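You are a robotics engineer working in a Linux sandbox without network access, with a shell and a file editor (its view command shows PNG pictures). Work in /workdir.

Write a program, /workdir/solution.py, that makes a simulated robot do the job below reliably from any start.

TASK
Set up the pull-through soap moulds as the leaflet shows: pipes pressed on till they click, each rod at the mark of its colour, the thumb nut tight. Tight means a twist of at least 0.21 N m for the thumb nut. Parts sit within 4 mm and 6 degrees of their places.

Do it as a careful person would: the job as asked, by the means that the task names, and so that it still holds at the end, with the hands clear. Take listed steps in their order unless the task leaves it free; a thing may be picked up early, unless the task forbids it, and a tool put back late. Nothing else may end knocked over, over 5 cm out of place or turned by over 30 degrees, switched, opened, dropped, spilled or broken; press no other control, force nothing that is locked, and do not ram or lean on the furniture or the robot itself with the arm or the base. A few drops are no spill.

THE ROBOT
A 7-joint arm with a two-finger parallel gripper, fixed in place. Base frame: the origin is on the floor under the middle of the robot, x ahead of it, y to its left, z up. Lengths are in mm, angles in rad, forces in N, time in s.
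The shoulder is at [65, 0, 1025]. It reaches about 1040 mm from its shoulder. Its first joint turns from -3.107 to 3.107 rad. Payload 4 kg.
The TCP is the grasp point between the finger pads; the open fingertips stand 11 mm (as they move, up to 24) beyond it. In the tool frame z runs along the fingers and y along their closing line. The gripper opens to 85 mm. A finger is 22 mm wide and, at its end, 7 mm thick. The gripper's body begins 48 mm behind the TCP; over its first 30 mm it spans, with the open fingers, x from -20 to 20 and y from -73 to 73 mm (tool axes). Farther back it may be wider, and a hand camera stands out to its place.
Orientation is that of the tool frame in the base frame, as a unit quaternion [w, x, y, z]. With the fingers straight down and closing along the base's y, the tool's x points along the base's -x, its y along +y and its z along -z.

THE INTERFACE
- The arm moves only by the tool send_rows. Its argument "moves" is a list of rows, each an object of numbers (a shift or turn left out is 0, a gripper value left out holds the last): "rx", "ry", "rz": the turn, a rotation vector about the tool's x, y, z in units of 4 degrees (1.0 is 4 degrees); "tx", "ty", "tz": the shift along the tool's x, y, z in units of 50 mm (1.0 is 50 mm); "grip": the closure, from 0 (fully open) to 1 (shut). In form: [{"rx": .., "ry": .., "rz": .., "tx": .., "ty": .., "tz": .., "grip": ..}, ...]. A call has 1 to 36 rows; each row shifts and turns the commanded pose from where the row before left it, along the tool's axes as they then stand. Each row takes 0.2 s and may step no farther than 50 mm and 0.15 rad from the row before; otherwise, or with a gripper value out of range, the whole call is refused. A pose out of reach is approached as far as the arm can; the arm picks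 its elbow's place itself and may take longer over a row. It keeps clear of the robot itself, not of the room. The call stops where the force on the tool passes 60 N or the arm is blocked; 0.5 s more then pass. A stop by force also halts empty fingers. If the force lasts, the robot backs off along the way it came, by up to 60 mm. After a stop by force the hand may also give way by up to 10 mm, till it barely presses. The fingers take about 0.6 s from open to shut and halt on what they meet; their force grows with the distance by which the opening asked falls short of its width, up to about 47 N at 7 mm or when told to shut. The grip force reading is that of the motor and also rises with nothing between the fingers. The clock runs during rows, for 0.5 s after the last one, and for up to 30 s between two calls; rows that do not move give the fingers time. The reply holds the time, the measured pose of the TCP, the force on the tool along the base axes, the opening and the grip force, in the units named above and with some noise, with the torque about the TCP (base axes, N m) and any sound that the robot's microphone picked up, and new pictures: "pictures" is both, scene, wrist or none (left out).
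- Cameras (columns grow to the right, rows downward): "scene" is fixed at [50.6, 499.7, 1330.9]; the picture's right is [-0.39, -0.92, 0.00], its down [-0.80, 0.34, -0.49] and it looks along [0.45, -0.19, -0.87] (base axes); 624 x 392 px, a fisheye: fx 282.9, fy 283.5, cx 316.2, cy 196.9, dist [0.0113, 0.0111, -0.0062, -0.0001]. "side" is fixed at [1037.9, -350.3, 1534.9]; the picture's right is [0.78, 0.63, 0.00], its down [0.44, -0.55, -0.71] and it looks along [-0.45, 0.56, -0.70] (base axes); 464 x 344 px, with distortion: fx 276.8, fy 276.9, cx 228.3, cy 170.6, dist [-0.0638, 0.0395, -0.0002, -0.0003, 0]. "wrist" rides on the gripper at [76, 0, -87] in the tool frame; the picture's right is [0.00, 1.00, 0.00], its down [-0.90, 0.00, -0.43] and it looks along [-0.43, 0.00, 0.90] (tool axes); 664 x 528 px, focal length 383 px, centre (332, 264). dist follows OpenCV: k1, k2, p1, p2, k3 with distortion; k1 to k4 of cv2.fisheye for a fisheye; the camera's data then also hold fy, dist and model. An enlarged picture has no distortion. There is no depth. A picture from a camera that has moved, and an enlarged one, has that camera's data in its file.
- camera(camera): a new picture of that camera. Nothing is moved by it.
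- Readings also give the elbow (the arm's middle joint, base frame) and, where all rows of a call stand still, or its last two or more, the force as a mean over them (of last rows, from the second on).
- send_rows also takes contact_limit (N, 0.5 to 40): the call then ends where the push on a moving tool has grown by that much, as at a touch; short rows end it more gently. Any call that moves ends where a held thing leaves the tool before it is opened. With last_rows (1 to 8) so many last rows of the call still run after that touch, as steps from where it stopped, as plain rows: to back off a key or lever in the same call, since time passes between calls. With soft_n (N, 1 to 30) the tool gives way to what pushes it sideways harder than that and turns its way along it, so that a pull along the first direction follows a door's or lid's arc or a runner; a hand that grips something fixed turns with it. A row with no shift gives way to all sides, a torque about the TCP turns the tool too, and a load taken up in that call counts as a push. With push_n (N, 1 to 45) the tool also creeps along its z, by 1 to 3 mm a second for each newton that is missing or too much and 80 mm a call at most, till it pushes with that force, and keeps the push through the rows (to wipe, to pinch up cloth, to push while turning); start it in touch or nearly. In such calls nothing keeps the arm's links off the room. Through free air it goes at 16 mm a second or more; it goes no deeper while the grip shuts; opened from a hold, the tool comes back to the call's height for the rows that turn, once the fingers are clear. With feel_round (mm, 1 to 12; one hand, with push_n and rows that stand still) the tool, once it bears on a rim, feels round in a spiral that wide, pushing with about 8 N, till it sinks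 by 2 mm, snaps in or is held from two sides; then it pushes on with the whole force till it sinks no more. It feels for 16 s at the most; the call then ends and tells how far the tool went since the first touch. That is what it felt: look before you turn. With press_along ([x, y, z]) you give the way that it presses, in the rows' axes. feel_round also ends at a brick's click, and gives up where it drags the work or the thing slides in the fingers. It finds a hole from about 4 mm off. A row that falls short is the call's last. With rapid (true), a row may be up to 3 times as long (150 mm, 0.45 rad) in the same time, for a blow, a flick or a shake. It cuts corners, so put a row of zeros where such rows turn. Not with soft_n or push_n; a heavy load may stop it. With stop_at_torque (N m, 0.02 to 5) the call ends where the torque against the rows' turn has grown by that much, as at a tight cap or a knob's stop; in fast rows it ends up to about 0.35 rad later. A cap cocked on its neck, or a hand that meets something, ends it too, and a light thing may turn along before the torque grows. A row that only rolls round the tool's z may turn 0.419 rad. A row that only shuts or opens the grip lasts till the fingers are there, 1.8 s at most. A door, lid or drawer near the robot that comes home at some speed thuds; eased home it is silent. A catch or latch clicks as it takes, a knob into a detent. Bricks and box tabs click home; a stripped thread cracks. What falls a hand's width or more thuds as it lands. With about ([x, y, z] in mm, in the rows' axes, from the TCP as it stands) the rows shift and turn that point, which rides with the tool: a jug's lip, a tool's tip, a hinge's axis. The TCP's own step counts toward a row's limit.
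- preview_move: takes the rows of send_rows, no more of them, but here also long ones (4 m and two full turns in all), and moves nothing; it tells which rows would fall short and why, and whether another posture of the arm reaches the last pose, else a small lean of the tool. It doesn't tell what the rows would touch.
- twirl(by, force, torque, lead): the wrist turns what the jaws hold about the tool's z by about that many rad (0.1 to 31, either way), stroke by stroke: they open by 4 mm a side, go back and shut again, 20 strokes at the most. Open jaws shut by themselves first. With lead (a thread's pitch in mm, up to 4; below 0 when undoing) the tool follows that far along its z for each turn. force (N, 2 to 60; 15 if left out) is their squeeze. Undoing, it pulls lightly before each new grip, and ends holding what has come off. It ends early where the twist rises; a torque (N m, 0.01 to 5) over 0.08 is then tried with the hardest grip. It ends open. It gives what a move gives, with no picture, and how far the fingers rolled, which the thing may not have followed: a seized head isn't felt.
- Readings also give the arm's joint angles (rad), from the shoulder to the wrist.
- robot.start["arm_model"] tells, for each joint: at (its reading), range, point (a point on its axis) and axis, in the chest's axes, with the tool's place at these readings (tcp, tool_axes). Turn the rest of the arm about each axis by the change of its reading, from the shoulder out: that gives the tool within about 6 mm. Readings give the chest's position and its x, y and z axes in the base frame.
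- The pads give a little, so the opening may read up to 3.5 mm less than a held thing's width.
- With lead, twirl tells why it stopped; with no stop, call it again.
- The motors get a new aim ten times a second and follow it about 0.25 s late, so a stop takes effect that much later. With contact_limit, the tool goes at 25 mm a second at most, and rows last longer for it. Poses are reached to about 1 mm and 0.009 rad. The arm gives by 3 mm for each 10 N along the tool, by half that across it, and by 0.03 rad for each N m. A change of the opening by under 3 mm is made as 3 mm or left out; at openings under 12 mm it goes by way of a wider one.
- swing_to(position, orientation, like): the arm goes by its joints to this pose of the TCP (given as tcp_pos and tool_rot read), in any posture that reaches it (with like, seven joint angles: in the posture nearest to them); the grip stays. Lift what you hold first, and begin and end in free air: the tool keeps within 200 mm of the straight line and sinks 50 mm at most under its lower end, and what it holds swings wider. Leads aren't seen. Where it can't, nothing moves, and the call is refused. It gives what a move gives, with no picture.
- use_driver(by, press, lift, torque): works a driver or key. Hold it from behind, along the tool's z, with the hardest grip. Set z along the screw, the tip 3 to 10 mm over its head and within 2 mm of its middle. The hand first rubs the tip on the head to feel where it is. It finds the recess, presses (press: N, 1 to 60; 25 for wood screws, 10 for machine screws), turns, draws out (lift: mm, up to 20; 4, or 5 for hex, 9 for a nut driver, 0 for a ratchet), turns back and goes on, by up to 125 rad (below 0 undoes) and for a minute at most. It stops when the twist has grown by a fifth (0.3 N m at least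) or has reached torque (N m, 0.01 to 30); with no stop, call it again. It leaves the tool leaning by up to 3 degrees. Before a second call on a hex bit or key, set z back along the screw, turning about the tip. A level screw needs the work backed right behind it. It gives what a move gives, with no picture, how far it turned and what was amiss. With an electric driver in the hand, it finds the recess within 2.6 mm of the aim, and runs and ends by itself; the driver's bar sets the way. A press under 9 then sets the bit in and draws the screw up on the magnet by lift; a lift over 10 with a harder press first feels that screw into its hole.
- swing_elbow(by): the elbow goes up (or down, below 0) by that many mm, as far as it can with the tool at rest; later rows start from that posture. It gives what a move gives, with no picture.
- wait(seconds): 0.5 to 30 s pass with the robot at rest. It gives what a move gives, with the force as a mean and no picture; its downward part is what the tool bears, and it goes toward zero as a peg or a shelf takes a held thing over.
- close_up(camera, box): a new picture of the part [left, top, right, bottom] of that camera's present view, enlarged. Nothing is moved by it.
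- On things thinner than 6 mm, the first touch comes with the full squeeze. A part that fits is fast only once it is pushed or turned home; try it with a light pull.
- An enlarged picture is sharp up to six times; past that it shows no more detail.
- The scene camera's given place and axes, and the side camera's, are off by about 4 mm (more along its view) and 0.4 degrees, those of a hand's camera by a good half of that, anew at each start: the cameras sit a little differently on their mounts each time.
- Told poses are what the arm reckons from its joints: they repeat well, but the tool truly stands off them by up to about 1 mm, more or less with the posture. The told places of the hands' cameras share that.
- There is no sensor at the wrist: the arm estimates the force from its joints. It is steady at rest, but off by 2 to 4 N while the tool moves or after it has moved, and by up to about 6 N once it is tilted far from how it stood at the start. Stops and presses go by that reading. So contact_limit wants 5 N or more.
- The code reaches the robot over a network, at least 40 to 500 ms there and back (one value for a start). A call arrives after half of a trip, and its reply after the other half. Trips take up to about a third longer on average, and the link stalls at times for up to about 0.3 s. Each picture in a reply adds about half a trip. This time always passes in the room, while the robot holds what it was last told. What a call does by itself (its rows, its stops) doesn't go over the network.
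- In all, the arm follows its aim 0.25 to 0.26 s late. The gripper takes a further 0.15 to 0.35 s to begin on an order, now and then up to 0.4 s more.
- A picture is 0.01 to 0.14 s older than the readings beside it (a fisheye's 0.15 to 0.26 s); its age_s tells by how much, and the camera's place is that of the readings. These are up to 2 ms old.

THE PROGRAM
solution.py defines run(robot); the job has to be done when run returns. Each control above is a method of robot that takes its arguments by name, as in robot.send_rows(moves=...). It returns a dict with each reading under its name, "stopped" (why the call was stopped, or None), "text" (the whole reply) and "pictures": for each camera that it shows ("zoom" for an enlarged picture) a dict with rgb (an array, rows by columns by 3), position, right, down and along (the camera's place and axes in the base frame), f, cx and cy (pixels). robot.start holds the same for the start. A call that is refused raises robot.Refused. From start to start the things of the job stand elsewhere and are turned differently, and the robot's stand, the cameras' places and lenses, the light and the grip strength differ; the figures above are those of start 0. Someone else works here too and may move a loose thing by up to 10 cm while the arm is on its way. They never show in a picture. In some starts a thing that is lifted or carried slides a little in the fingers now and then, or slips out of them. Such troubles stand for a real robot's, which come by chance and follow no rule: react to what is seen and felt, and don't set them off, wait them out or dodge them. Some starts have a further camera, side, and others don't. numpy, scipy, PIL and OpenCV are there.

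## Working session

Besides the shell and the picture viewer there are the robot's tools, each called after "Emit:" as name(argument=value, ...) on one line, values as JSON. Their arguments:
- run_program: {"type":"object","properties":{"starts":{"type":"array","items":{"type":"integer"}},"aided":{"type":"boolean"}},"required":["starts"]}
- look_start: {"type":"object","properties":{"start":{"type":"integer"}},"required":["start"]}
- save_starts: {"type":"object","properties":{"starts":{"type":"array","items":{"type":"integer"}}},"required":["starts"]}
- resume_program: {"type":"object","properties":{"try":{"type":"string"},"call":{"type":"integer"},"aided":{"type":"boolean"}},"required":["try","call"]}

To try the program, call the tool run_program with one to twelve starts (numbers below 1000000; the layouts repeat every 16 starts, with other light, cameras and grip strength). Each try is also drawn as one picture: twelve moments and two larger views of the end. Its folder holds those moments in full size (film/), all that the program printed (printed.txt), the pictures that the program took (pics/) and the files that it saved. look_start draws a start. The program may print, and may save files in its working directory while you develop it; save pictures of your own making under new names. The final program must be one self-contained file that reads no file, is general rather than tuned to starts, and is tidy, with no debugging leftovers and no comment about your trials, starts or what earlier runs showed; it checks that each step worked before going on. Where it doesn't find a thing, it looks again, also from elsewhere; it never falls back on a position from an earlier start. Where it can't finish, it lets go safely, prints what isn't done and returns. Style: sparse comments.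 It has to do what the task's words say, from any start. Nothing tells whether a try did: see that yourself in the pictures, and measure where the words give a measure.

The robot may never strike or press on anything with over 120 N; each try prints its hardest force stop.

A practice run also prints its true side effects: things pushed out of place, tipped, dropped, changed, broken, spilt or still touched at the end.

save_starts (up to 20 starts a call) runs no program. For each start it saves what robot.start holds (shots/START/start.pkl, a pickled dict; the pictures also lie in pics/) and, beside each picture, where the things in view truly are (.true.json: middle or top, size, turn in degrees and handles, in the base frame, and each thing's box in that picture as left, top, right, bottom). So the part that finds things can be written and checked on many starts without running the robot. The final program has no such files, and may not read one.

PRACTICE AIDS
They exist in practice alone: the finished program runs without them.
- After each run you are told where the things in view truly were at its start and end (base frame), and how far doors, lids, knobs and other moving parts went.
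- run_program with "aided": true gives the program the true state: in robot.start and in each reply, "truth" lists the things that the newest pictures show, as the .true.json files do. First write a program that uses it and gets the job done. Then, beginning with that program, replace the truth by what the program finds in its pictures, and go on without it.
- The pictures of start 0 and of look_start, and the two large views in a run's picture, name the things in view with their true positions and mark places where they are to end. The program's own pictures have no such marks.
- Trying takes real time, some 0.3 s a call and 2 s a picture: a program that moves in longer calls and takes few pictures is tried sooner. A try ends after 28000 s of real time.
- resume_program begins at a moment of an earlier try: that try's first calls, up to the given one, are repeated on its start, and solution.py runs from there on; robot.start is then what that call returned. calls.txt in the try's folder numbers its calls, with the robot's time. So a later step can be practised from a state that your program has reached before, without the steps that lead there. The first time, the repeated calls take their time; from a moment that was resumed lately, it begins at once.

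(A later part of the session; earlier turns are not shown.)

```bash
cd /workdir; cat src/f_job.py; cat dev.py
```

```text
# ---------------------------------------------------------------- the job

SLOTS = [(kind, socket) for kind, (out, *_) in SEATS.items() for socket in range(3 if out else 1)]
TIGHTEN = 0.4


class Job:
    def __init__(self, robot):
        self.room = Room()
        self.arm = Arm(robot, self.room)
        self.eyes = Eyes(self.arm)
        self.planner = Planner(self.room)
        self.tight = False

    def undone(self):
        return [slot for slot in SLOTS if not any(t.fitted == slot for t in self.room.parts)]

    def seat(self, kind, socket):
        out, up, _ = SEATS[kind]
        return self.room.stand.frame @ spin("z", THIRDS[socket]) @ shift(out, 0, up)

    def loose(self):
        return [t for t in self.room.parts if not (t.fitted or t.lost or t is self.arm.held)]

    def uncovered(self):
        """The fitted parts that nothing has been put on yet."""
        fitted = [t for t in self.room.parts if t.fitted]
        return [t for t in fitted if not any(
            SLOTS.index(o.fitted) > SLOTS.index(t.fitted) and (o.fitted[1] == t.fitted[1] or not SEATS[o.kind][0])
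            for o in fitted)]

    def on_stand(self, thing):
        return norm((thing.cloud() - self.room.stand.middle)[:, :2], axis=1).min() < 100

    # Taking and setting down

    def approach(self, tool):
        """Goes to the pose, and looks on the way down whether anything has been moved."""
        self.arm.hover(tool)
        self.eyes.review([self.room.stand, *self.loose(), *self.uncovered()])
        self.arm.go(tool)

    def pick(self, thing, seat, tool, in_hand):
        arm = self.arm
        width = width_in(thing.kind, in_hand)
        thing.failures += 1
        arm.grip(FULL_OPEN if width > 30 else 60)
        self.approach(tool @ shift(z=-BACK_OFF))
        self.eyes.confirm(thing)
        stance = self.planner.stance(thing, frames_of(thing.kind, thing.frame), in_hand, near=tool)
        if not stance or norm((stance[1] - tool)[:3, :3]) > 0.45:
            raise Trouble(f"the {thing.name} lies otherwise than it seemed")
        tool = stance[1]
        arm.grip(width + PLAY)
        arm.go(tool @ shift(z=-BACK_OFF + 20))
        if not arm.line(tool, 5, contact_limit=7):
            if norm((arm.tool - tool)[:3, 3]) > 4:
                self.back_off()
                raise Trouble(f"the fingers met something at the {thing.name}")
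            arm.line(arm.tool @ shift(z=-1))
        arm.grip(0)
        if not max(width - 4, 1) < arm.opening < width + 2.5:
            self.let_go(width)
            raise Trouble(f"the fingers missed the {thing.name}")
        arm.held, arm.in_hand = thing, in_hand
        if not arm.line(shift(z=30) @ arm.aim, 5, contact_limit=20) and arm.tool[2, 3] < tool[2, 3] + 15:
            arm.line(tool, 5)
            self.let_go()
            raise Trouble(f"the {thing.name} is held fast")
        self.check_hold()
        thing.failures = 0

    def check_hold(self):
        arm, thing = self.arm, self.arm.held
        if not self.eyes.in_fingers():
            self.put_away()
            raise Trouble(f"the {thing.name} could not be made out in the hand")

    def line_up(self, goal, height):
        """Brings the held thing to that height over the goal; the arm's own error is mended in part."""
        arm, thing = self.arm, self.arm.held
        want = shift(z=height) @ nearest_like(thing.kind, goal, thing.frame)
        tool = want @ inv(arm.in_hand)
        if norm((want - thing.frame)[:3, :3]) > 0.07 and not self.planner.stance(
                thing, [shift(z=-height) @ want], arm.in_hand, height, near=tool):
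            raise Trouble(f"the {thing.name} sits askew in the hand")
        arm.line(blend(tool, want @ inv(thing.frame) @ arm.aim, 0.4), 3)

    def height_over(self, goal):
        return (self.arm.tool @ self.arm.in_hand)[2, 3] - goal[2, 3]

    def lower(self, goal, to, step):
        """Lowers the held thing till it is that high over the goal or touches; gives its height."""
        self.arm.line(shift(z=to - self.height_over(goal)) @ self.arm.aim, step, contact_limit=6)
        return self.height_over(goal)

    def back_off(self):
        self.arm.line(self.arm.aim @ shift(z=-BACK_OFF), 12)

    def let_go(self, width=None):
        arm = self.arm
        arm.held = None
        arm.grip((width or arm.opening + 0.5) + PLAY)
        self.back_off()

    def set_down(self):
        """Stands the held thing on free wood, or lays it there if the hold doesn't allow that."""
        arm, thing, room = self.arm, self.arm.held, self.room
        rest = self.planner.at_rest(thing, arm.in_hand, False) or self.planner.at_rest(thing, arm.in_hand, True)
        if not rest:
            return self.put_away()
        goal, tool = rest
        self.approach(shift(z=30) @ tool)
        for height in (15, 6):
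            self.check_hold()
            self.line_up(goal, height)
        if self.lower(goal, -4, 1.0) > 4:
            room.bare = room.bare[norm((room.bare - thing.middle)[:, :2], axis=1) > 30]
            arm.line(shift(z=30) @ arm.aim, 6)
            raise Trouble(f"the place for the {thing.name} is not free")
        self.let_go()
        self.eyes.confirm(thing)

    def put_away(self):
        """Lowers the held thing by touch alone onto free wood, however it sits in the hand, and lets go."""
        arm, thing, room = self.arm, self.arm.held, self.room
        for place in room.free_places(45, thing):
            turn = spin("z", bearing(place) - bearing(thing.middle))
            tool = pose((turn @ arm.aim)[:3, :3], place + turn[:3, :3] @ (arm.aim[:3, 3] - thing.middle))
            tool = shift(z=50 - room.headroom(tool, arm.opening, arm.load)) @ tool
            with contextlib.suppress(NoWay):
                arm.hover(tool)
                arm.go(tool)
                break
        arm.line(shift(z=3 - room.headroom(arm.aim, arm.opening)) @ arm.aim, 5, contact_limit=6)
        thing.lost = True
        self.let_go()

    # Fitting

    def insert(self, slot, tool):
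        arm, thing = self.arm, self.arm.held
        entry = SEATS[thing.kind][2]
        self.approach(shift(z=entry + 25) @ tool)
        self.eyes.confirm(self.room.stand)
        seat = self.seat(*slot)
        for height in (entry + 10, entry + 3):
            self.check_hold()
            self.line_up(seat, height)
        arm.heard = ""
        if thing.kind == "nut":
            self.screw(seat)
        elif thing.kind == "pipe" and not thing.clicked:
            self.sink(seat, entry, 6)
            self.press(seat)
        else:
            self.sink(seat, entry, 2.5)
        self.let_go(WIDTHS[thing.kind])
        self.check_seat(thing, slot)

    def sink(self, seat, entry, enough):
        """Lowers the held thing into its seat, feeling round wherever it is held up."""
        arm = self.arm
        if self.lower(seat, entry - 9, 1.0) < entry - 7 and entry > 8:
            self.lower(seat, -4, 4.0)
        for _ in range(3):
            if self.height_over(seat) < enough:
                return
            arm.push(9, 0.4, feel_round=3)
            if self.height_over(seat) > enough:
                self.lower(seat, -4, 3.0)
        if self.height_over(seat) > enough + 1.5:
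            arm.line(shift(z=entry + 20 - self.height_over(seat)) @ arm.aim, 8)
            raise Trouble(f"the {arm.held.name} would not go in")

    def press(self, seat):
        """Presses the pipe on, harder and harder till it clicks."""
        arm, pipe = self.arm, self.arm.held
        for force in (20, 28, 36, 42, 45, 45):
            if self.height_over(seat) < -7:
                arm.held = None
                arm.grip(WIDTHS["pipe"] + PLAY)
                arm.line(shift(z=3 - self.height_over(seat)) @ arm.aim, 5)
                arm.grip(0)
                arm.held = pipe
            if "snap" not in arm.heard and "click" not in arm.heard:
                arm.push(force)
        pipe.clicked = "snap" in arm.heard or "click" in arm.heard

    def screw(self, seat):
        """Runs the nut down and tightens it, till the twist is there twice over."""
        arm = self.arm
        self.lower(seat, 5, 1.0)
        arm.held, self.tight = None, False
        for _ in range(12):
            torque = TIGHTEN if self.height_over(seat) > -3 else 0.28
            if arm.twirl(12, torque):
                if self.height_over(seat) > 6:
                    arm.twirl(-5, torque)
                elif arm.twirl(2, torque):
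                    self.tight = True
                    return
            if self.height_over(seat) < -5:
                return

    def check_seat(self, thing, slot):
        """One close picture will do if it agrees; else views from all round decide."""
        eyes, seat = self.eyes, self.seat(*slot)
        placed = nearest_like(thing.kind, seat, thing.frame)
        for thorough in (False, True):
            views = eyes.look_round(apply(seat, UP * 30), 380) if thorough else [eyes.look()]
            seen = views and eyes.recognise(thing, placed, views)
            if seen:
                off, sight = seen.middle - thing.at(placed).middle, unit(seen.middle - views[0].camera[:3, 3])
                doubt = 0 if thorough else sight * np.clip(off @ sight, -2.5, 2.5)
                if norm(off - doubt) < (3.5 if thorough else 2.5) and tilt(seen.frame) < 5:
                    thing.frame = placed
                    return self.accept(thing, slot)
        thing.frame, thing.lost = (seen.frame, False) if seen else (thing.frame, True)
        raise Trouble(f"the {thing.name} is not seated")

    def accept(self, thing, slot):
        if thing.kind == "pipe" and not thing.clicked:
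            raise Trouble("the pipe has not clicked")
        if thing.kind == "nut" and not self.tight:
            raise GivenUp("the nut is down, but its twist could not be brought up")
        thing.fitted = slot

    # Deciding what to do next

    def seek_lost(self, wanted):
        """Finds again what has been moved or dropped; a part may well have fallen into a seat."""
        room = self.room
        for thing in (room.stand, *room.parts):
            needed = thing is room.stand or thing in wanted and all(t.lost for t in wanted)
            if thing.lost and (needed or thing.failures < 100):
                seats = [self.seat(*slot) for slot in SLOTS if slot[0] == thing.kind]
                self.eyes.seek(thing, seats if self.on_stand(thing) else [], needed)
                if thing.lost:
                    thing.fitted, thing.failures = (), 100
                    if needed:
                        raise GivenUp(f"the {thing.name} is nowhere in sight")
                else:
                    thing.failures %= 100
                    if thing.fitted and not self.sits_in(thing, thing.fitted):
                        thing.fitted = ()
                return True

    def sits_in(self, thing, slot):
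        seat = self.seat(*slot)
        return norm(thing.middle - thing.at(seat).middle) < 3.5 and tilt(thing.frame) < 5

    def take_one_of(self, things, seat):
        for thing in things:
            grasp = self.planner.grasp(thing, seat)
            if grasp:
                return self.pick(thing, seat, *grasp)
        for thing in things:
            blocker = self.planner.blocker(thing, seat, self.loose())
            if blocker:
                return self.pick(blocker, None, *self.planner.grasp(blocker, None))
        things[0].lost = True
        raise Trouble(f"there is no room to take the {things[0].name}")

    def advance(self, slot):
        """Takes the next step towards having that part in place."""
        arm, (kind, socket) = self.arm, slot
        colour = self.eyes.marks[socket] if kind == "rod" else ""
        wanted = [t for t in self.room.parts if (t.kind, t.colour) == (kind, colour) and not t.fitted]
        if self.seek_lost(wanted):
            return
        seat = self.seat(*slot)
        strays = [t for t in self.loose() if self.on_stand(t) and t not in wanted and t.failures < 6]
        if arm.held:
            stance = arm.held in wanted and not strays and self.planner.at_seat(arm.held, seat, arm.in_hand)
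            return self.insert(slot, stance[1]) if stance else self.set_down()
        if strays:
            return self.take_one_of(strays, None)
        wanted = [t for t in wanted if not t.lost]
        for thing in wanted:
            if self.sits_in(thing, slot) and (kind in ("bung", "rod", "yoke") or thing.clicked):
                return self.accept(thing, slot)
        wanted.sort(key=lambda t: (not self.on_stand(t), t.failures // 3, abs(t.frame[2, 2]) < 0.9))
        self.take_one_of(wanted, seat)

    def begin(self):
        self.rise(1130 - self.arm.aim[2, 3])
        self.eyes.survey()

    def do(self):
        self.begin()
        steps = dict.fromkeys(SLOTS, 0)
        while self.undone():
            slot = self.undone()[0]
            steps[slot] += 1
            if steps[slot] > 40:
                raise GivenUp(f"the {slot[0]} could not be fitted")
            try:
                self.advance(slot)
            except Slipped as trouble:
                print(trouble)
                self.rise(60)
                self.arm.grip(FULL_OPEN)
            except (Trouble, self.arm.robot.Refused) as trouble:
                print(trouble)

    def rise(self, by):
        self.arm.line(within_reach(shift(z=by) @ self.arm.aim), 15)

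    def withdraw(self):
        with contextlib.suppress(Trouble, self.arm.robot.Refused):
            if self.arm.held:
                self.put_away()
        self.arm.held = None
        self.rise(80)
        self.arm.grip(FULL_OPEN)


def run(robot):
    job = Job(robot)
    try:
        job.do()
        print("Done: pipes clicked on, rods at their marks, yoke on, thumb nut tight.")
    except (GivenUp, Trouble, robot.Refused) as reason:
        print(f"Stopped: {reason}. Not done:", ", ".join(kind for kind, _ in job.undone()))
    finally:
        job.withdraw()


# ==== dev hooks
import pickle, time, traceback, builtins, glob, os
np.set_printoptions(precision=1, suppress=True, linewidth=170)
TRUTH = [None]; LOG = open('log.txt', 'w'); NV = [0]; T0 = time.time(); ARM = [None]
def log(*a):
    LOG.write('%6.1f ' % (ARM[0].reply['t'] if ARM[0] else 0) + ' '.join(('%.2f' % x if isinstance(x, (float, np.floating)) else str(x)) for x in a) + '\n'); LOG.flush()
def true_of(x):
    T = TRUTH[0]
    if not T or x.lost: return ''
    T = T['things'] if isinstance(T, dict) else T
    c = apply(x.frame, UP * LENGTHS[x.kind] / 2)
    T = [t for t in T if x.kind in t['name'] and x.colour in t['name'] and 'board' not in t['name'] and (x.kind != 'pipe' or t['name'] == 'clear pipe')]
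    if not T: return ''
    t = min(T, key=lambda t: norm(c - t['centre']))
    return f" err{c - t['centre']} T{t['tilt']}"
def brief(x):
    if isinstance(x, Thing): return f'<{x.name}{" LOST" * x.lost} {x.middle} t{tilt(x.frame):.1f} s{x.score:.2f}{true_of(x)}>'
    if isinstance(x, np.ndarray): return str(x[:3, 3]) if x.shape == (4, 4) else str(x) if x.size < 8 else '..'
    if isinstance(x, View): return f'v{x.number}'
    if isinstance(x, (list, tuple)):
        if len(x) > 3 and isinstance(x[0], View): return f'v{x[0].number}-{x[-1].number}'
        return '[' + ' '.join(brief(y) for y in x[:10]) + ']'
    if isinstance(x, dict): return f"tcp {np.array(x['tcp_pos'])} F {np.array(x['wrist_force'])}" if 'tcp_pos' in x else '{}'
    if isinstance(x, (float, np.floating)): return '%.2f' % x
    return str(x)[:40]
def trace(cls, *names, n_args=9):
    for n in names:
        def make(n, f):
            def g(self, *a, **k):
                try: r = f(self, *a, **k)
                except Trouble as e:
                    log('!!', n, brief(a[:n_args]), f'v{NV[0]-1}'); raise
                log(n, brief(a[:n_args]), '->', brief(r), f'v{NV[0]-1}'); return r
            return g
        setattr(cls, n, make(n, getattr(cls, n)))
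_note = Arm.note
def note(self, r):
    ARM[0] = self
    try: _note(self, r)
    finally:
        extra = {k: r[k] for k in r if k not in ('stopped', 'text', 't', 'tcp_pos', 'tool_rot', 'wrist_force', 'wrist_torque', 'grip_width', 'grasp_force', 'joint angles', 'elbow', 'pictures', 'truth', 'arm_model', 'chest position', 'chest axes', 'mean force') and not k.startswith(('joints allow', 'stopped'))}
        if r.get('stopped') or extra or 'out of reach' in r['text']: log('   reply', (r.get('stopped') or '').replace('the force on the tool changed by as much as was asked', 'touch').split('; the commanded')[0], extra, 'tcp', self.tool[:3, 3], 'F', self.force, 'w', self.opening, 'REACH' if 'out of reach' in r['text'] else '')
        open('replies.txt', 'a').write(r['text'] + '\n\n')
    return r
Arm.note = note
_vinit = View.__init__
def vinit(self, picture, tool, opening, lens):
    _vinit(self, picture, tool, opening, lens); self.number = NV[0]; NV[0] += 1
    a = ARM[0]; T = a.room.things
    pic = dict(picture); pic['rgb'] = cv2.imencode('.png', picture['rgb'], [cv2.IMWRITE_PNG_COMPRESSION, 1])[1]
    pickle.dump(dict(truth=TRUTH[0], pic=pic, tool=tool, w=opening, error=lens.error, woods=lens.woods, things=[(t.kind, t.frame, t.colour, t.fitted) for t in T], held=T.index(a.held) if a.held in T else None, in_hand=a.in_hand), open(f'view{self.number:03d}.pkl', 'wb'))
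View.__init__ = vinit
trace(Eyes, 'seek', 'place', n_args=1)
trace(Eyes, 'recognise', n_args=0)
trace(Arm, 'push', 'twirl')
trace(Job, 'set_down', 'put_away', 'lower', 'check_seat')
_pick = Job.pick
def pick(self, thing, seat, tool, in_hand):
    log('PICK', brief(thing), 'pitch', pitch_of(in_hand), 'w', width_in(thing.kind, in_hand), 'lean', 180 - tilt(tool), 'ytilt', tool[2, 1]); return _pick(self, thing, seat, tool, in_hand)
Job.pick = pick
_search = search
def search(*a):
    r = _search(*a); log('search', a[0], a[1], brief(a[2]), brief(r)); return r
_inf = Eyes.in_fingers
def inf(self):
    a = self.arm; old = a.in_hand.copy(); r = _inf(self); c = UP * LENGTHS[a.held.kind] / 2
    log('in_fingers', f'v{NV[0]-1}', brief(a.held), 'd', apply(a.in_hand, c) - apply(old, c), 'rot', np.degrees(np.cross(old[:3, 2], a.in_hand[:3, 2])), 'w', a.opening); return r
Eyes.in_fingers = inf
_cal = Eyes.calibrate
def cal(self, views):
    _cal(self, views); log('calibrated', self.lens.error[:3, 3], np.degrees(rotvec(self.lens.error[:3, :3])).round(2).tolist(), 'level', self.room.level, self.marks)
Eyes.calibrate = cal

class Proxy:
    def __init__(s, r): s._r = r; s.n = 0
    def __getattr__(s, k):
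        f = getattr(s._r, k)
        if k in ('start', 'Refused'): return f
        def g(**a):
            s.n += 1
            try: r = f(**a)
            except s._r.Refused as e: log('REFUSED', k, str(e)[:150]); raise
            if r.get('truth'): TRUTH[0] = r['truth']
            return r
        return g
def save_state(job, name):
    e, r, a = job.eyes, job.room, job.arm; al = [r.stand, r.leaflet, *r.parts]
    pickle.dump(dict(room={k: v for k, v in vars(r).items() if k not in ('stand', 'leaflet', 'parts')}, things=[vars(t) for t in al], lens=vars(e.lens), marks=e.marks, aim=a.aim, joints=a.joints, opening=a.opening, held=al.index(a.held) if a.held else None, in_hand=a.in_hand), open(f'state_{name}.pkl', 'wb'))
def load_state(job, d):
    r, a = job.room, job.arm; vars(r).update(d['room']); al = [Thing(**t) for t in d['things']]; r.stand, r.leaflet, *r.parts = al
    vars(job.eyes.lens).update(d['lens']); job.eyes.marks = d['marks']; a.aim = d['aim']; a.in_hand = d['in_hand']; a.held = None if d['held'] is None else al[d['held']]
_adv = Job.advance
def adv(self, slot):
    n = self.arm.robot.n; save_state(self, n); log('==', slot, 'call', n, 'real %.0f cpu %.0f' % (time.time() - T0, time.process_time())); return _adv(self, slot)
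Job.advance = adv
_run = run
def run(robot):
    if robot.start['t'] > 1:
        num, name = open('/workdir/resume.txt').read().split()
        d = pickle.load(open(glob.glob(f'/workdir/runs/{num}*')[0] + f'/state_{name}.pkl', 'rb'))
        Job.begin = lambda self: load_state(self, d)
    said = []
    globals()['print'] = lambda *a: (said.append(' '.join(map(str, a))), log('PRINT', *a))
    try: _run(Proxy(robot))
    except Exception as e:
        log(traceback.format_exc()); said.append('CRASH ' + repr(e))
    builtins.print(' | '.join(s.replace('the ', '').replace(' is not where it was', ' moved?').replace(' has slipped out of fingers', ' slipped') for s in said)[-600:])
```

Emit:
run_program(starts=[16,17,18,19,20,21,22,23], aided=true)

```text
start 16: the program ran to its end; ended at 424 s after 478 calls; force stops 0; side effects: none; picture: runs/020_start16/film.png
truly, at the start (base frame, mm): column stand middle [515.0, 408.0, 832.0], turned -45.0 degrees; pipe bung middle [315.0, 345.0, 755.0], turned -38.0 degrees; pipe bung middle [386.0, 508.0, 755.0], turned 9.0 degrees; pipe bung middle [79.0, 642.0, 755.0], turned 13.0 degrees; pink pull rod middle [737.0, 154.0, 822.0], turned -50.0 degrees; green pull rod middle [693.0, 341.0, 814.0], turned 148.0 degrees; brown pull rod middle [860.0, -28.0, 755.0], turned -138.0 degrees; three-armed yoke middle [619.0, 74.0, 764.0], turned -50.0 degrees; clear pipe middle [212.0, 477.0, 776.0], turned 83.0 degrees; clear pipe middle [192.0, 580.0, 808.0], turned -45.0 degrees; clear pipe middle [292.0, 644.0, 776.0], turned -169.0 degrees; thumb nut middle [693.0, 19.0, 758.0], turned -50.0 degrees; pipe board middle [227.0, 545.0, 744.0], turned -45.0 degrees; pull rod board middle [660.0,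 89.0, 749.0], turned -50.0 degrees
truly, at the end (base frame, mm): column stand middle [515.0, 408.0, 832.0], turned -45.0 degrees; pipe bung middle [529.0, 353.0, 773.0], turned -124.0 degrees; pipe bung middle [557.0, 449.0, 773.0], turned 37.0 degrees; pipe bung middle [460.0, 424.0, 774.0], turned 43.0 degrees; pink pull rod middle [737.0, 154.0, 822.0], turned -50.0 degrees; green pull rod middle [693.0, 341.0, 814.0], turned 148.0 degrees; brown pull rod middle [860.0, -28.0, 755.0], turned -138.0 degrees; three-armed yoke middle [619.0, 74.0, 764.0], turned -50.0 degrees; clear pipe middle [268.0, 451.0, 776.0], turned -24.0 degrees; clear pipe middle [557.0, 449.0, 836.0], turned -84.0 degrees; clear pipe middle [436.0, 201.0, 768.0], turned -161.0 degrees; thumb nut middle [693.0, 19.0, 758.0], turned -50.0 degrees; pull rod board middle [660.0, 89.0, 749.0], turned -50.0 degrees
ay for arm | found no way for arm | found no way for arm | found no way for arm | found no way for arm | found no way for arm | found no way for arm | found no way for arm | found no way for arm | found no way for arm | found no way for arm | found no way for arm | found no way for arm | found no way for arm | found no way for arm | found no way for arm | found no way for arm | found no way for arm | found no way for arm | found no way for arm | found no way for arm | found no way for arm | found no way for arm | Stopped: pipe could not be fitted. Not done: pipe, pipe, rod, rod, rod, yoke, nut

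start 17: the program ran to its end; ended at 1083 s after 471 calls; force stops 0; side effects: none; picture: runs/020_start17/film.png
truly, at the start (base frame, mm): column stand middle [490.0, 79.0, 832.0], turned -98.0 degrees; pipe bung middle [442.0, 557.0, 755.0], turned -86.0 degrees; pipe bung middle [322.0, 195.0, 755.0], turned 173.0 degrees; pipe bung middle [398.0, 288.0, 763.0], turned 79.0 degrees; pink pull rod middle [481.0, -228.0, 822.0], turned 36.0 degrees; green pull rod middle [443.0, 0.0, 770.0], turned -31.0 degrees; brown pull rod middle [520.0, -296.0, 822.0], turned -89.0 degrees; three-armed yoke middle [355.0, -218.0, 764.0], turned -79.0 degrees; clear pipe middle [313.0, 494.0, 772.0], turned 159.0 degrees; clear pipe middle [396.0, 425.0, 808.0], turned -90.0 degrees; clear pipe middle [597.0, 483.0, 768.0], turned -154.0 degrees; thumb nut middle [333.0, -362.0, 753.0], turned -80.0 degrees; pipe board middle [396.0, 375.0, 744.0], turned -90.0 degrees
truly, at the end (base frame, mm): column stand middle [490.0, 79.0, 832.0], turned -98.0 degrees; pipe bung middle [548.0, 71.0, 773.0], turned 169.0 degrees; pipe bung middle [469.0, 133.0, 773.0], turned -164.0 degrees; pipe bung middle [455.0, 34.0, 773.0], turned -52.0 degrees; pink pull rod middle [547.0, 71.0, 862.0], turned 84.0 degrees; green pull rod middle [467.0, 133.0, 862.0], turned 174.0 degrees; brown pull rod middle [454.0, 34.0, 862.0], turned -54.0 degrees; three-armed yoke middle [509.0, 76.0, 902.0], turned -98.0 degrees; clear pipe middle [548.0, 71.0, 836.0], turned 138.0 degrees; clear pipe middle [469.0, 133.0, 836.0], turned -157.0 degrees; clear pipe middle [455.0, 34.0, 836.0], turned 180.0 degrees; thumb nut middle [490.0, 79.0, 918.0], turned -8.0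 degrees; pull-through mould leaflet middle [759.0, 41.0, 873.0], turned -87.0 degrees
place for green rod is not free | pipe moved? | there is no room to take pipe | found no way for arm | Done: pipes clicked on, rods at their marks, yoke on, thumb nut tight.

start 18: the program ran to its end; ended at 1167 s after 531 calls; force stops 0; side effects: none; picture: runs/020_start18/film.png
truly, at the start (base frame, mm): column stand middle [546.0, 70.0, 832.0], turned -90.0 degrees; pipe bung middle [542.0, 228.0, 755.0], turned 28.0 degrees; pipe bung middle [432.0, 547.0, 755.0], turned -146.0 degrees; pipe bung middle [337.0, 175.0, 755.0], turned 57.0 degrees; pink pull rod middle [700.0, -212.0, 755.0], turned -47.0 degrees; green pull rod middle [539.0, -82.0, 814.0], turned -83.0 degrees; brown pull rod middle [539.0, -319.0, 822.0], turned -92.0 degrees; three-armed yoke middle [401.0, -225.0, 764.0], turned -92.0 degrees; clear pipe middle [319.0, 409.0, 776.0], turned -40.0 degrees; clear pipe middle [446.0, 425.0, 808.0], turned -90.0 degrees; clear pipe middle [572.0, 331.0, 776.0], turned 132.0 degrees; thumb nut middle [490.0, -415.0, 750.0], turned 175.0 degrees; pull rod board middle [441.0, -241.0, 749.0], turned -92.0 degrees
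truly, at the end (base frame, mm): column stand middle [546.0, 70.0, 832.0], turned -90.0 degrees; pipe bung middle [604.0, 71.0, 773.0], turned 47.0 degrees; pipe bung middle [517.0, 19.0, 773.0], turned -3.0 degrees; pipe bung middle [517.0, 121.0, 773.0], turned 101.0 degrees; pink pull rod middle [603.0, 70.0, 862.0], turned -90.0 degrees; green pull rod middle [517.0, 120.0, 862.0], turned 179.0 degrees; brown pull rod middle [517.0, 20.0, 862.0], turned -59.0 degrees; three-armed yoke middle [565.0, 70.0, 902.0], turned -90.0 degrees; clear pipe middle [517.0, 19.0, 836.0], turned 180.0 degrees; clear pipe middle [604.0, 71.0, 836.0], turned -133.0 degrees; clear pipe middle [517.0, 121.0, 836.0], turned 88.0 degrees; thumb nut middle [546.0, 70.0, 918.0], turned -157.0 degrees; pull-through mould leaflet middle [822.0, 104.0, 873.0], turned -83.0 degrees
fingers missed bung | bung moved? | pink rod lies otherwise than it seemed | pink rod moved? | pink rod moved? | pink rod moved? | pink rod moved? | pink rod moved? | pink rod moved? | pink rod moved? | pink rod moved? | Done: pipes clicked on, rods at their marks, yoke on, thumb nut tight.

start 19: the program ran to its end; ended at 1631 s after 681 calls; force stops 0; side effects: none; picture: runs/020_start19/film.png
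truly, at the start (base frame, mm): column stand middle [407.0, 455.0, 832.0], turned -68.0 degrees; pipe bung middle [201.0, 394.0, 755.0], turned -126.0 degrees; pipe bung middle [292.0, 650.0, 760.0], turned 20.0 degrees; pipe bung middle [198.0, 835.0, 755.0], turned -103.0 degrees; pink pull rod middle [687.0, 251.0, 822.0], turned 175.0 degrees; green pull rod middle [613.0, 301.0, 822.0], turned -124.0 degrees; brown pull rod middle [711.0, 159.0, 822.0], turned -74.0 degrees; three-armed yoke middle [561.0, 146.0, 764.0], turned -49.0 degrees; clear pipe middle [50.0, 486.0, 776.0], turned 50.0 degrees; clear pipe middle [97.0, 635.0, 808.0], turned -49.0 degrees; clear pipe middle [166.0, 696.0, 808.0], turned -49.0 degrees; thumb nut middle [636.0, 92.0, 758.0], turned -49.0 degrees; pull rod board middle [602.0, 162.0, 749.0], turned -49.0 degrees; pull-through mould leaflet middle [646.0, 629.0, 873.0], turned -49.0 degrees
truly, at the end (base frame, mm): column stand middle [407.0, 455.0, 832.0], turned -68.0 degrees; pipe bung middle [461.0, 477.0, 773.0], turned -1.0 degrees; pipe bung middle [399.0, 398.0, 773.0], turned 101.0 degrees; pipe bung middle [361.0, 491.0, 773.0], turned -57.0 degrees; pink pull rod middle [462.0, 476.0, 862.0], turned -157.0 degrees; green pull rod middle [361.0, 490.0, 862.0], turned -90.0 degrees; brown pull rod middle [398.0, 399.0, 862.0], turned -48.0 degrees; three-armed yoke middle [425.0, 462.0, 902.0], turned -68.0 degrees; clear pipe middle [399.0, 398.0, 836.0], turned -174.0 degrees; clear pipe middle [361.0, 491.0, 836.0], turned -42.0 degrees; clear pipe middle [461.0, 477.0, 836.0], turned -77.0 degrees; thumb nut middle [407.0, 455.0, 924.0], turned 6.0 degrees
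bung slipped | pipe moved? | bung slipped | place for bung is not free | bung sits askew in hand | bung slipped | there is no room to take bung | there is no room to take bung | there is no room to take bung | bung lies otherwise than it seemed | there is no room to take bung | there is no room to take bung | bung moved? | bung moved? | arm fell short of its aim | bung moved? | bung slipped | pipe slipped | Stopped: nut is down, but its twist could not be brought up. Not done: nut

start 20: the program ran to its end; ended at 2541 s after 780 calls; force stops 0; side effects: none; picture: runs/020_start20/film.png
truly, at the start (base frame, mm): column stand middle [496.0, -33.0, 832.0], turned -86.0 degrees; pipe bung middle [277.0, -27.0, 755.0], turned 24.0 degrees; pipe bung middle [350.0, 159.0, 755.0], turned -123.0 degrees; pipe bung middle [504.0, 138.0, 755.0], turned 66.0 degrees; pink pull rod middle [496.0, -354.0, 822.0], turned -85.0 degrees; green pull rod middle [485.0, -128.0, 769.0], turned 5.0 degrees; brown pull rod middle [515.0, -441.0, 822.0], turned -123.0 degrees; three-armed yoke middle [355.0, -351.0, 764.0], turned -85.0 degrees; clear pipe middle [282.0, 345.0, 776.0], turned 88.0 degrees; clear pipe middle [410.0, 338.0, 808.0], turned -97.0 degrees; clear pipe middle [511.0, 312.0, 776.0], turned 103.0 degrees; thumb nut middle [421.0, -508.0, 750.0], turned 116.0 degrees; pull-through mould leaflet middle [754.0, -57.0, 873.0], turned -94.0 degrees; pipe board middle [404.0, 288.0, 744.0], turned -97.0 degrees; pull rod board middle [397.0, -363.0, 749.0], turned -85.0 degrees
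truly, at the end (base frame, mm): column stand middle [496.0, -33.0, 832.0], turned -86.0 degrees; pipe bung middle [323.0, -160.0, 755.0], turned -62.0 degrees; pipe bung middle [464.0, 14.0, 774.0], turned -63.0 degrees; pipe bung middle [554.0, -28.0, 774.0], turned 100.0 degrees; pink pull rod middle [496.0, -354.0, 822.0], turned -85.0 degrees; green pull rod middle [476.0, -139.0, 768.0], turned 178.0 degrees; brown pull rod middle [515.0, -441.0, 822.0], turned -123.0 degrees; three-armed yoke middle [355.0, -351.0, 764.0], turned -85.0 degrees; clear pipe middle [282.0, 345.0, 776.0], turned 88.0 degrees; clear pipe middle [410.0, 338.0, 808.0], turned -97.0 degrees; clear pipe middle [511.0, 312.0, 776.0], turned 103.0 degrees; thumb nut middle [421.0, -508.0, 750.0], turned 116.0 degrees; pull rod board middle [397.0, -363.0, 749.0], turned -85.0 degrees
 bung would not go in | bung would not go in | bung would not go in | bung would not go in | bung would not go in | bung would not go in | bung would not go in | bung would not go in | bung would not go in | bung would not go in | bung would not go in | bung would not go in | bung would not go in | bung would not go in | bung would not go in | bung would not go in | bung would not go in | bung would not go in | bung would not go in | bung would not go in | bung would not go in | bung would not go in | Stopped: bung could not be fitted. Not done: bung, pipe, pipe, pipe, rod, rod, rod, yoke, nut

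start 21: the program ran to its end; ended at 279 s after 366 calls; force stops 0; side effects: none; picture: runs/020_start21/film.png
truly, at the start (base frame, mm): column stand middle [435.0, 446.0, 832.0], turned -47.0 degrees; pipe bung middle [364.0, 278.0, 755.0], turned 76.0 degrees; pipe bung middle [71.0, 595.0, 763.0], turned -45.0 degrees; pipe bung middle [13.0, 519.0, 755.0], turned -70.0 degrees; pink pull rod middle [678.0, 187.0, 822.0], turned 116.0 degrees; green pull rod middle [540.0, 395.0, 770.0], turned 44.0 degrees; brown pull rod middle [834.0, 74.0, 755.0], turned -134.0 degrees; three-armed yoke middle [561.0, 135.0, 764.0], turned -49.0 degrees; clear pipe middle [193.0, 450.0, 768.0], turned -27.0 degrees; clear pipe middle [121.0, 651.0, 808.0], turned -45.0 degrees; clear pipe middle [186.0, 716.0, 808.0], turned -45.0 degrees; thumb nut middle [669.0, 72.0, 758.0], turned 153.0 degrees; pipe board middle [156.0, 616.0, 744.0], turned -45.0 degrees
truly, at the end (base frame, mm): column stand middle [435.0, 446.0, 832.0], turned -47.0 degrees; pipe bung middle [364.0, 278.0, 755.0], turned 76.0 degrees; pipe bung middle [71.0, 595.0, 763.0], turned -45.0 degrees; pipe bung middle [13.0, 519.0, 755.0], turned -70.0 degrees; pink pull rod middle [678.0, 187.0, 822.0], turned 116.0 degrees; green pull rod middle [265.0, 347.0, 755.0], turned 52.0 degrees; brown pull rod middle [834.0, 74.0, 755.0], turned -134.0 degrees; three-armed yoke middle [561.0, 135.0, 764.0], turned -49.0 degrees; clear pipe middle [186.0, 455.0, 768.0], turned 146.0 degrees; clear pipe middle [121.0, 651.0, 808.0], turned -45.0 degrees; clear pipe middle [186.0, 716.0, 808.0], turned -45.0 degrees; thumb nut middle [669.0, 72.0, 758.0], turned 153.0 degrees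; pipe board middle [156.0, 616.0, 744.0], turned -45.0 degrees
y for arm | found no way for arm | found no way for arm | found no way for arm | found no way for arm | found no way for arm | found no way for arm | found no way for arm | found no way for arm | found no way for arm | found no way for arm | found no way for arm | found no way for arm | found no way for arm | found no way for arm | found no way for arm | found no way for arm | found no way for arm | found no way for arm | found no way for arm | found no way for arm | found no way for arm | Stopped: bung could not be fitted. Not done: bung, bung, bung, pipe, pipe, pipe, rod, rod, rod, yoke, nut

start 22: the program ran to its end; ended at 585 s after 564 calls; force stops 0; side effects: none; picture: runs/020_start22/film.png
truly, at the start (base frame, mm): column stand middle [393.0, 472.0, 832.0], turned 133.0 degrees; pipe bung middle [-50.0, 751.0, 755.0], turned 54.0 degrees; pipe bung middle [322.0, 305.0, 755.0], turned -40.0 degrees; pipe bung middle [353.0, 668.0, 755.0], turned 142.0 degrees; pink pull rod middle [638.0, 293.0, 822.0], turned -180.0 degrees; green pull rod middle [510.0, 367.0, 814.0], turned 135.0 degrees; brown pull rod middle [703.0, 253.0, 822.0], turned -124.0 degrees; three-armed yoke middle [513.0, 202.0, 764.0], turned -45.0 degrees; clear pipe middle [60.0, 569.0, 776.0], turned 99.0 degrees; clear pipe middle [86.0, 687.0, 808.0], turned -45.0 degrees; clear pipe middle [163.0, 842.0, 768.0], turned -125.0 degrees; thumb nut middle [658.0, 145.0, 750.0], turned -154.0 degrees; pull rod board middle [552.0, 220.0, 749.0], turned -45.0 degrees
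truly, at the end (base frame, mm): column stand middle [393.0, 472.0, 832.0], turned 133.0 degrees; pipe bung middle [448.0, 455.0, 774.0], turned -18.0 degrees; pipe bung middle [351.0, 432.0, 773.0], turned 90.0 degrees; pipe bung middle [380.0, 528.0, 773.0], turned 138.0 degrees; pink pull rod middle [638.0, 293.0, 822.0], turned -180.0 degrees; green pull rod middle [510.0, 367.0, 814.0], turned 135.0 degrees; brown pull rod middle [703.0, 253.0, 822.0], turned -124.0 degrees; three-armed yoke middle [513.0, 202.0, 764.0], turned -45.0 degrees; clear pipe middle [180.0, 440.0, 768.0], turned -163.0 degrees; clear pipe middle [380.0, 528.0, 836.0], turned -70.0 degrees; clear pipe middle [163.0, 842.0, 768.0], turned -125.0 degrees; thumb nut middle [658.0, 145.0, 750.0], turned -154.0 degrees; pipe board middle [121.0, 651.0, 744.0], turned -45.0 degrees; pull rod board middle [552.0, 220.0, 749.0], turned -45.0 degrees
ay for arm | found no way for arm | found no way for arm | found no way for arm | found no way for arm | found no way for arm | found no way for arm | found no way for arm | found no way for arm | found no way for arm | found no way for arm | found no way for arm | found no way for arm | found no way for arm | found no way for arm | found no way for arm | found no way for arm | found no way for arm | found no way for arm | found no way for arm | found no way for arm | found no way for arm | found no way for arm | Stopped: pipe could not be fitted. Not done: pipe, pipe, rod, rod, rod, yoke, nut

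start 23: the program ran to its end; ended at 950 s after 542 calls; force stops 0; side effects: column rod2 on the floor; picture: runs/020_start23/film.png
truly, at the start (base frame, mm): column stand middle [548.0, 0.0, 832.0], turned -149.0 degrees; pipe bung middle [350.0, 122.0, 755.0], turned -21.0 degrees; pipe bung middle [568.0, 471.0, 755.0], turned -108.0 degrees; pipe bung middle [430.0, 472.0, 755.0], turned -33.0 degrees; pink pull rod middle [574.0, -352.0, 822.0], turned 27.0 degrees; green pull rod middle [575.0, -235.0, 822.0], turned -82.0 degrees; brown pull rod middle [587.0, -539.0, 755.0], turned -137.0 degrees; three-armed yoke middle [443.0, -314.0, 764.0], turned -82.0 degrees; clear pipe middle [452.0, 214.0, 776.0], turned -156.0 degrees; clear pipe middle [496.0, 325.0, 808.0], turned -90.0 degrees; clear pipe middle [627.0, 371.0, 776.0], turned -105.0 degrees; thumb nut middle [383.0, -444.0, 758.0], turned -3.0 degrees; pull rod board middle [486.0, -323.0, 749.0], turned -82.0 degrees; pull-through mould leaflet middle [863.0, -20.0, 873.0], turned -105.0 degrees
truly, at the end (base frame, mm): column stand middle [548.0, 0.0, 832.0], turned -149.0 degrees; pipe bung middle [491.0, -2.0, 773.0], turned 179.0 degrees; pipe bung middle [577.0, 50.0, 773.0], turned -137.0 degrees; pipe bung middle [578.0, -50.0, 773.0], turned -91.0 degrees; pink pull rod middle [574.0, -352.0, 822.0], turned 27.0 degrees; green pull rod middle [576.0, 50.0, 862.0], turned -57.0 degrees; brown pull rod middle [79.0, -251.0, 36.0], turned -18.0 degrees; three-armed yoke middle [443.0, -314.0, 764.0], turned -82.0 degrees; clear pipe middle [578.0, -50.0, 836.0], turned 94.0 degrees; clear pipe middle [577.0, 50.0, 836.0], turned -109.0 degrees; clear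 pipe middle [491.0, -2.0, 836.0], turned -61.0 degrees; thumb nut middle [383.0, -444.0, 758.0], turned -3.0 degrees
brown rod lies otherwise than it seemed | brown rod moved? | brown rod moved? | brown rod lies otherwise than it seemed | brown rod slipped | Stopped: brown rod is nowhere in sight. Not done: rod, rod, yoke, nut
```

```bash
cd /workdir; cat lg.sh; grep -v "^ *[0-9.]* *\(search\|recognise\|   reply\|in_fingers\|place\)" runs/020_start16/log.txt | cut -c1-220 | sed -n 1,75p
```

```text
#!/bin/bash
# lg.sh run[_startN] from to [pattern to leave out]
f=$(ls -d runs/$1* | head -1)/log.txt
awk -v a=$2 -v b=$3 '$1>=a && $1<=b' $f | grep -v -E "${4:-XXXX}" | cut -c1-200
  71.8 calibrated [0.7 0.8 0.6] [0.19, 0.14, -0.31] level 742.12 ('pink', 'green', 'brown')
  71.8 == ('bung', 0) call 28 real 294 cpu 76
  71.8 PICK <bung [385.3 508.1 757.1] t1.5 s0.00 err[-0.7  0.1  2.1] T0> pitch 0.00 w 56.00 lean 1.46 ytilt -0.00
 120.6 == ('bung', 0) call 39 real 322 cpu 77
 136.7 lower [[555.1 448.5 760.1] -3 1.00] -> 0.34 v19
 140.4 check_seat [<bung [555.1 448.5 775.1] t0.0 s0.78 err[-0.9  0.5  2.1] T1> [bung 0]] -> None v20
 140.4 == ('bung', 1) call 52 real 347 cpu 79
 140.4 PICK <bung [ 78.9 642.  758.4] t1.0 s0.00 err[-0.1  0.   3.4] T0> pitch 0.00 w 56.00 lean 0.97 ytilt -0.00
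 158.4 == ('bung', 1) call 64 real 362 cpu 81
 176.0 lower [[459.  424.  760.1] -3 1.00] -> 1.23 v27
 179.1 check_seat [<bung [459.  424.  775.1] t0.0 s0.77 err[-1.  -0.   1.1] T1> [bung 1]] -> None v28
 179.1 == ('bung', 2) call 77 real 383 cpu 83
 179.1 PICK <bung [314.4 345.3 757.3] t2.0 s0.00 err[-0.6  0.3  2.3] T0> pitch 0.00 w 56.00 lean 2.04 ytilt 0.01
 198.5 == ('bung', 2) call 89 real 396 cpu 84
 215.8 lower [[529.1 352.9 760.1] -3 1.00] -> 0.15 v35
 219.1 check_seat [<bung [529.1 352.9 775.1] t0.0 s0.76 err[ 0.1 -0.1  2.1] T0> [bung 2]] -> None v36
 219.1 == ('pipe', 0) call 102 real 418 cpu 86
 219.1 PICK <pipe [191.5 580.1 811.2] t0.2 s0.00 err[-0.5  0.1  3.2] T0> pitch 0.00 w 56.00 lean 0.18 ytilt 0.00
 237.1 == ('pipe', 0) call 114 real 431 cpu 87
 242.2 PRINT the pipe is not where it was
 242.2 == ('pipe', 0) call 117 real 437 cpu 88
 261.9 seek [<pipe [267.6 451.5 775.6] t89.6 s0.00 err[-0.4  0.5 -0.4] T90>] -> None v43
 261.9 == ('pipe', 0) call 127 real 472 cpu 97
 281.4 lower [[555.5 449.  778.1] 3 1.00] -> 3.20 v47
 282.6 lower [[555.5 449.  778.1] -4 4.00] -> 3.10 v47
 285.4 push [20] -> tcp [557.7 449.3 892.1] F [ 1.   0.1 18.9] v47
 288.3 push [28] -> tcp [558.3 450.3 891.9] F [-0.7 -1.4 28.1] v47
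 291.1 push [36] -> tcp [559.7 451.5 889.9] F [-0.2 -0.6 33.9] v47
 294.0 push [42] -> tcp [559.9 451.5 889.6] F [-1.6 -2.4 40.3] v47
 298.1 check_seat [<pipe [555.5 448.9 838.1] t0.0 s0.86 err[-1.5 -0.1  2.1] T0> [pipe 0]] -> None v48
 298.1 == ('pipe', 1) call 144 real 516 cpu 99
 298.1 PICK <pipe [291.6 644.1 778.4] t89.9 s0.00 err[1.6 3.1 2.4] T90> pitch 45.00 w 56.00 lean 44.95 ytilt -0.00
 317.5 == ('pipe', 1) call 156 real 531 cpu 100
 320.3 REFUSED swing_to it found no way there; nothing moved
 320.3 REFUSED swing_to it found no way there; nothing moved
 321.9 REFUSED swing_to it found no way there; nothing moved
 323.2 REFUSED swing_to it found no way there; nothing moved
 323.2 REFUSED swing_to it found no way there; nothing moved
 323.2 REFUSED swing_to it found no way there; nothing moved
 323.2 REFUSED swing_to it found no way there; nothing moved
 323.2 REFUSED swing_to it found no way there; nothing moved
 323.2 !! set_down [] v51
 323.2 PRINT found no way for the arm
 323.2 == ('pipe', 1) call 167 real 543 cpu 101
 323.2 REFUSED swing_to it found no way there; nothing moved
 323.2 REFUSED swing_to it found no way there; nothing moved
 323.2 REFUSED swing_to it found no way there; nothing moved
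 323.2 REFUSED swing_to it found no way there; nothing moved
 323.2 REFUSED swing_to it found no way there; nothing moved
 323.2 REFUSED swing_to it found no way there; nothing moved
 323.2 REFUSED swing_to it found no way there; nothing moved
 323.2 REFUSED swing_to it found no way there; nothing moved
 323.2 !! set_down [] v51
 323.2 PRINT found no way for the arm
 323.2 == ('pipe', 1) call 175 real 550 cpu 103
 323.2 REFUSED swing_to it found no way there; nothing moved
 323.2 REFUSED swing_to it found no way there; nothing moved
 323.2 REFUSED swing_to it found no way there; nothing moved
 323.2 REFUSED swing_to it found no way there; nothing moved
 323.2 REFUSED swing_to it found no way there; nothing moved
 323.2 REFUSED swing_to it found no way there; nothing moved
 323.2 REFUSED swing_to it found no way there; nothing moved
 323.2 REFUSED swing_to it found no way there; nothing moved
 323.2 !! set_down [] v51
 323.2 PRINT found no way for the arm
 323.2 == ('pipe', 1) call 183 real 555 cpu 104
 323.2 REFUSED swing_to it found no way there; nothing moved
 323.2 REFUSED swing_to it found no way there; nothing moved
 323.2 REFUSED swing_to it found no way there; nothing moved
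 323.2 REFUSED swing_to it found no way there; nothing moved
 323.2 REFUSED swing_to it found no way there; nothing moved
 323.2 REFUSED swing_to it found no way there; nothing moved
 323.2 REFUSED swing_to it found no way there; nothing moved
 323.2 REFUSED swing_to it found no way there; nothing moved
 323.2 !! set_down [] v51
```

```bash
cd /workdir; for s in 21 22; do echo == $s; grep -v "^ *[0-9.]* *\(search\|recognise\|in_fingers\|place\)" runs/020_start$s/log.txt | cut -c1-200 | grep -B14 -A8 -m1 "found no way"; done
```

```text
== 21
  67.2 calibrated [-1.2  0.7 -0.3] [-0.2, 0.02, -0.25] level 741.80 ('pink', 'green', 'brown')
 114.5 == ('bung', 0) call 34 real 318 cpu 89
 114.5 PICK <green rod [540.4 393.9 772.6] t89.4 s0.00 err[ 0.4 -1.1  2.6] T85> pitch 52.00 w 5.00 lean 38.49 ytilt -0.17
 165.0 == ('bung', 0) call 45 real 348 cpu 91
 167.9 REFUSED swing_to it found no way there; nothing moved
 167.9 REFUSED swing_to it found no way there; nothing moved
 169.4 REFUSED swing_to it found no way there; nothing moved
 169.4 REFUSED swing_to it found no way there; nothing moved
 169.4 REFUSED swing_to it found no way there; nothing moved
 169.4 REFUSED swing_to it found no way there; nothing moved
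 169.4 REFUSED swing_to it found no way there; nothing moved
 169.4 REFUSED swing_to it found no way there; nothing moved
 169.4 !! set_down [] v18
== 22
 415.6    reply  {'heard': 'snap'} tcp [381.5 532.2 892.1] F [-2.7 -5.2 27.5] w 56.00 
 415.6 push [28] -> tcp [381.5 532.2 892.1] F [-2.7 -5.2 27.5] v65
 432.9 !! check_seat [<pipe [380.9 531.9 837.7] t0.9 s0.80 err[-1.1  0.9  0.7] T2> [pipe 0]] v69
 432.9 PRINT the pipe is not seated
 432.9 == ('pipe', 0) call 208 real 634 cpu 126
 432.9 PICK <pipe [380.9 531.9 837.7] t0.9 s0.80 err[-1.1  0.9  0.7] T2> pitch 0.00 w 56.00 lean 0.94 ytilt 0.00
 449.3 == ('pipe', 0) call 218 real 647 cpu 127
 463.7 lower [[380.  527.9 778. ] 3 1.00] -> 3.36 v76
 465.0    reply stopped in row 2: touch {} tcp [380.2 528.5 891.9] F [ 0.6  1.  -0.8] w 55.20 
 465.0 lower [[380.  527.9 778. ] -4 4.00] -> 1.46 v76
 468.2 check_seat [<pipe [380.  527.9 838. ] t0.0 s0.79 err[ 0.  -0.1  2. ] T0> [pipe 0]] -> None v77
 468.2 == ('pipe', 1) call 232 real 674 cpu 129
 468.2 PICK <pipe [ 59.6 568.1 779.9] t89.8 s0.00 err[ 0.6 -0.9  3.9] T90> pitch 45.00 w 56.00 lean 44.78 ytilt 0.00
 488.6 == ('pipe', 1) call 243 real 689 cpu 131
 491.3 REFUSED swing_to it found no way there; nothing moved
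 491.3 REFUSED swing_to it found no way there; nothing moved
 491.3 REFUSED swing_to it found no way there; nothing moved
 493.0 REFUSED swing_to it found no way there; nothing moved
 493.0 REFUSED swing_to it found no way there; nothing moved
 493.0 REFUSED swing_to it found no way there; nothing moved
 493.0 REFUSED swing_to it found no way there; nothing moved
 493.0 REFUSED swing_to it found no way there; nothing moved
 493.0 !! set_down [] v80
```

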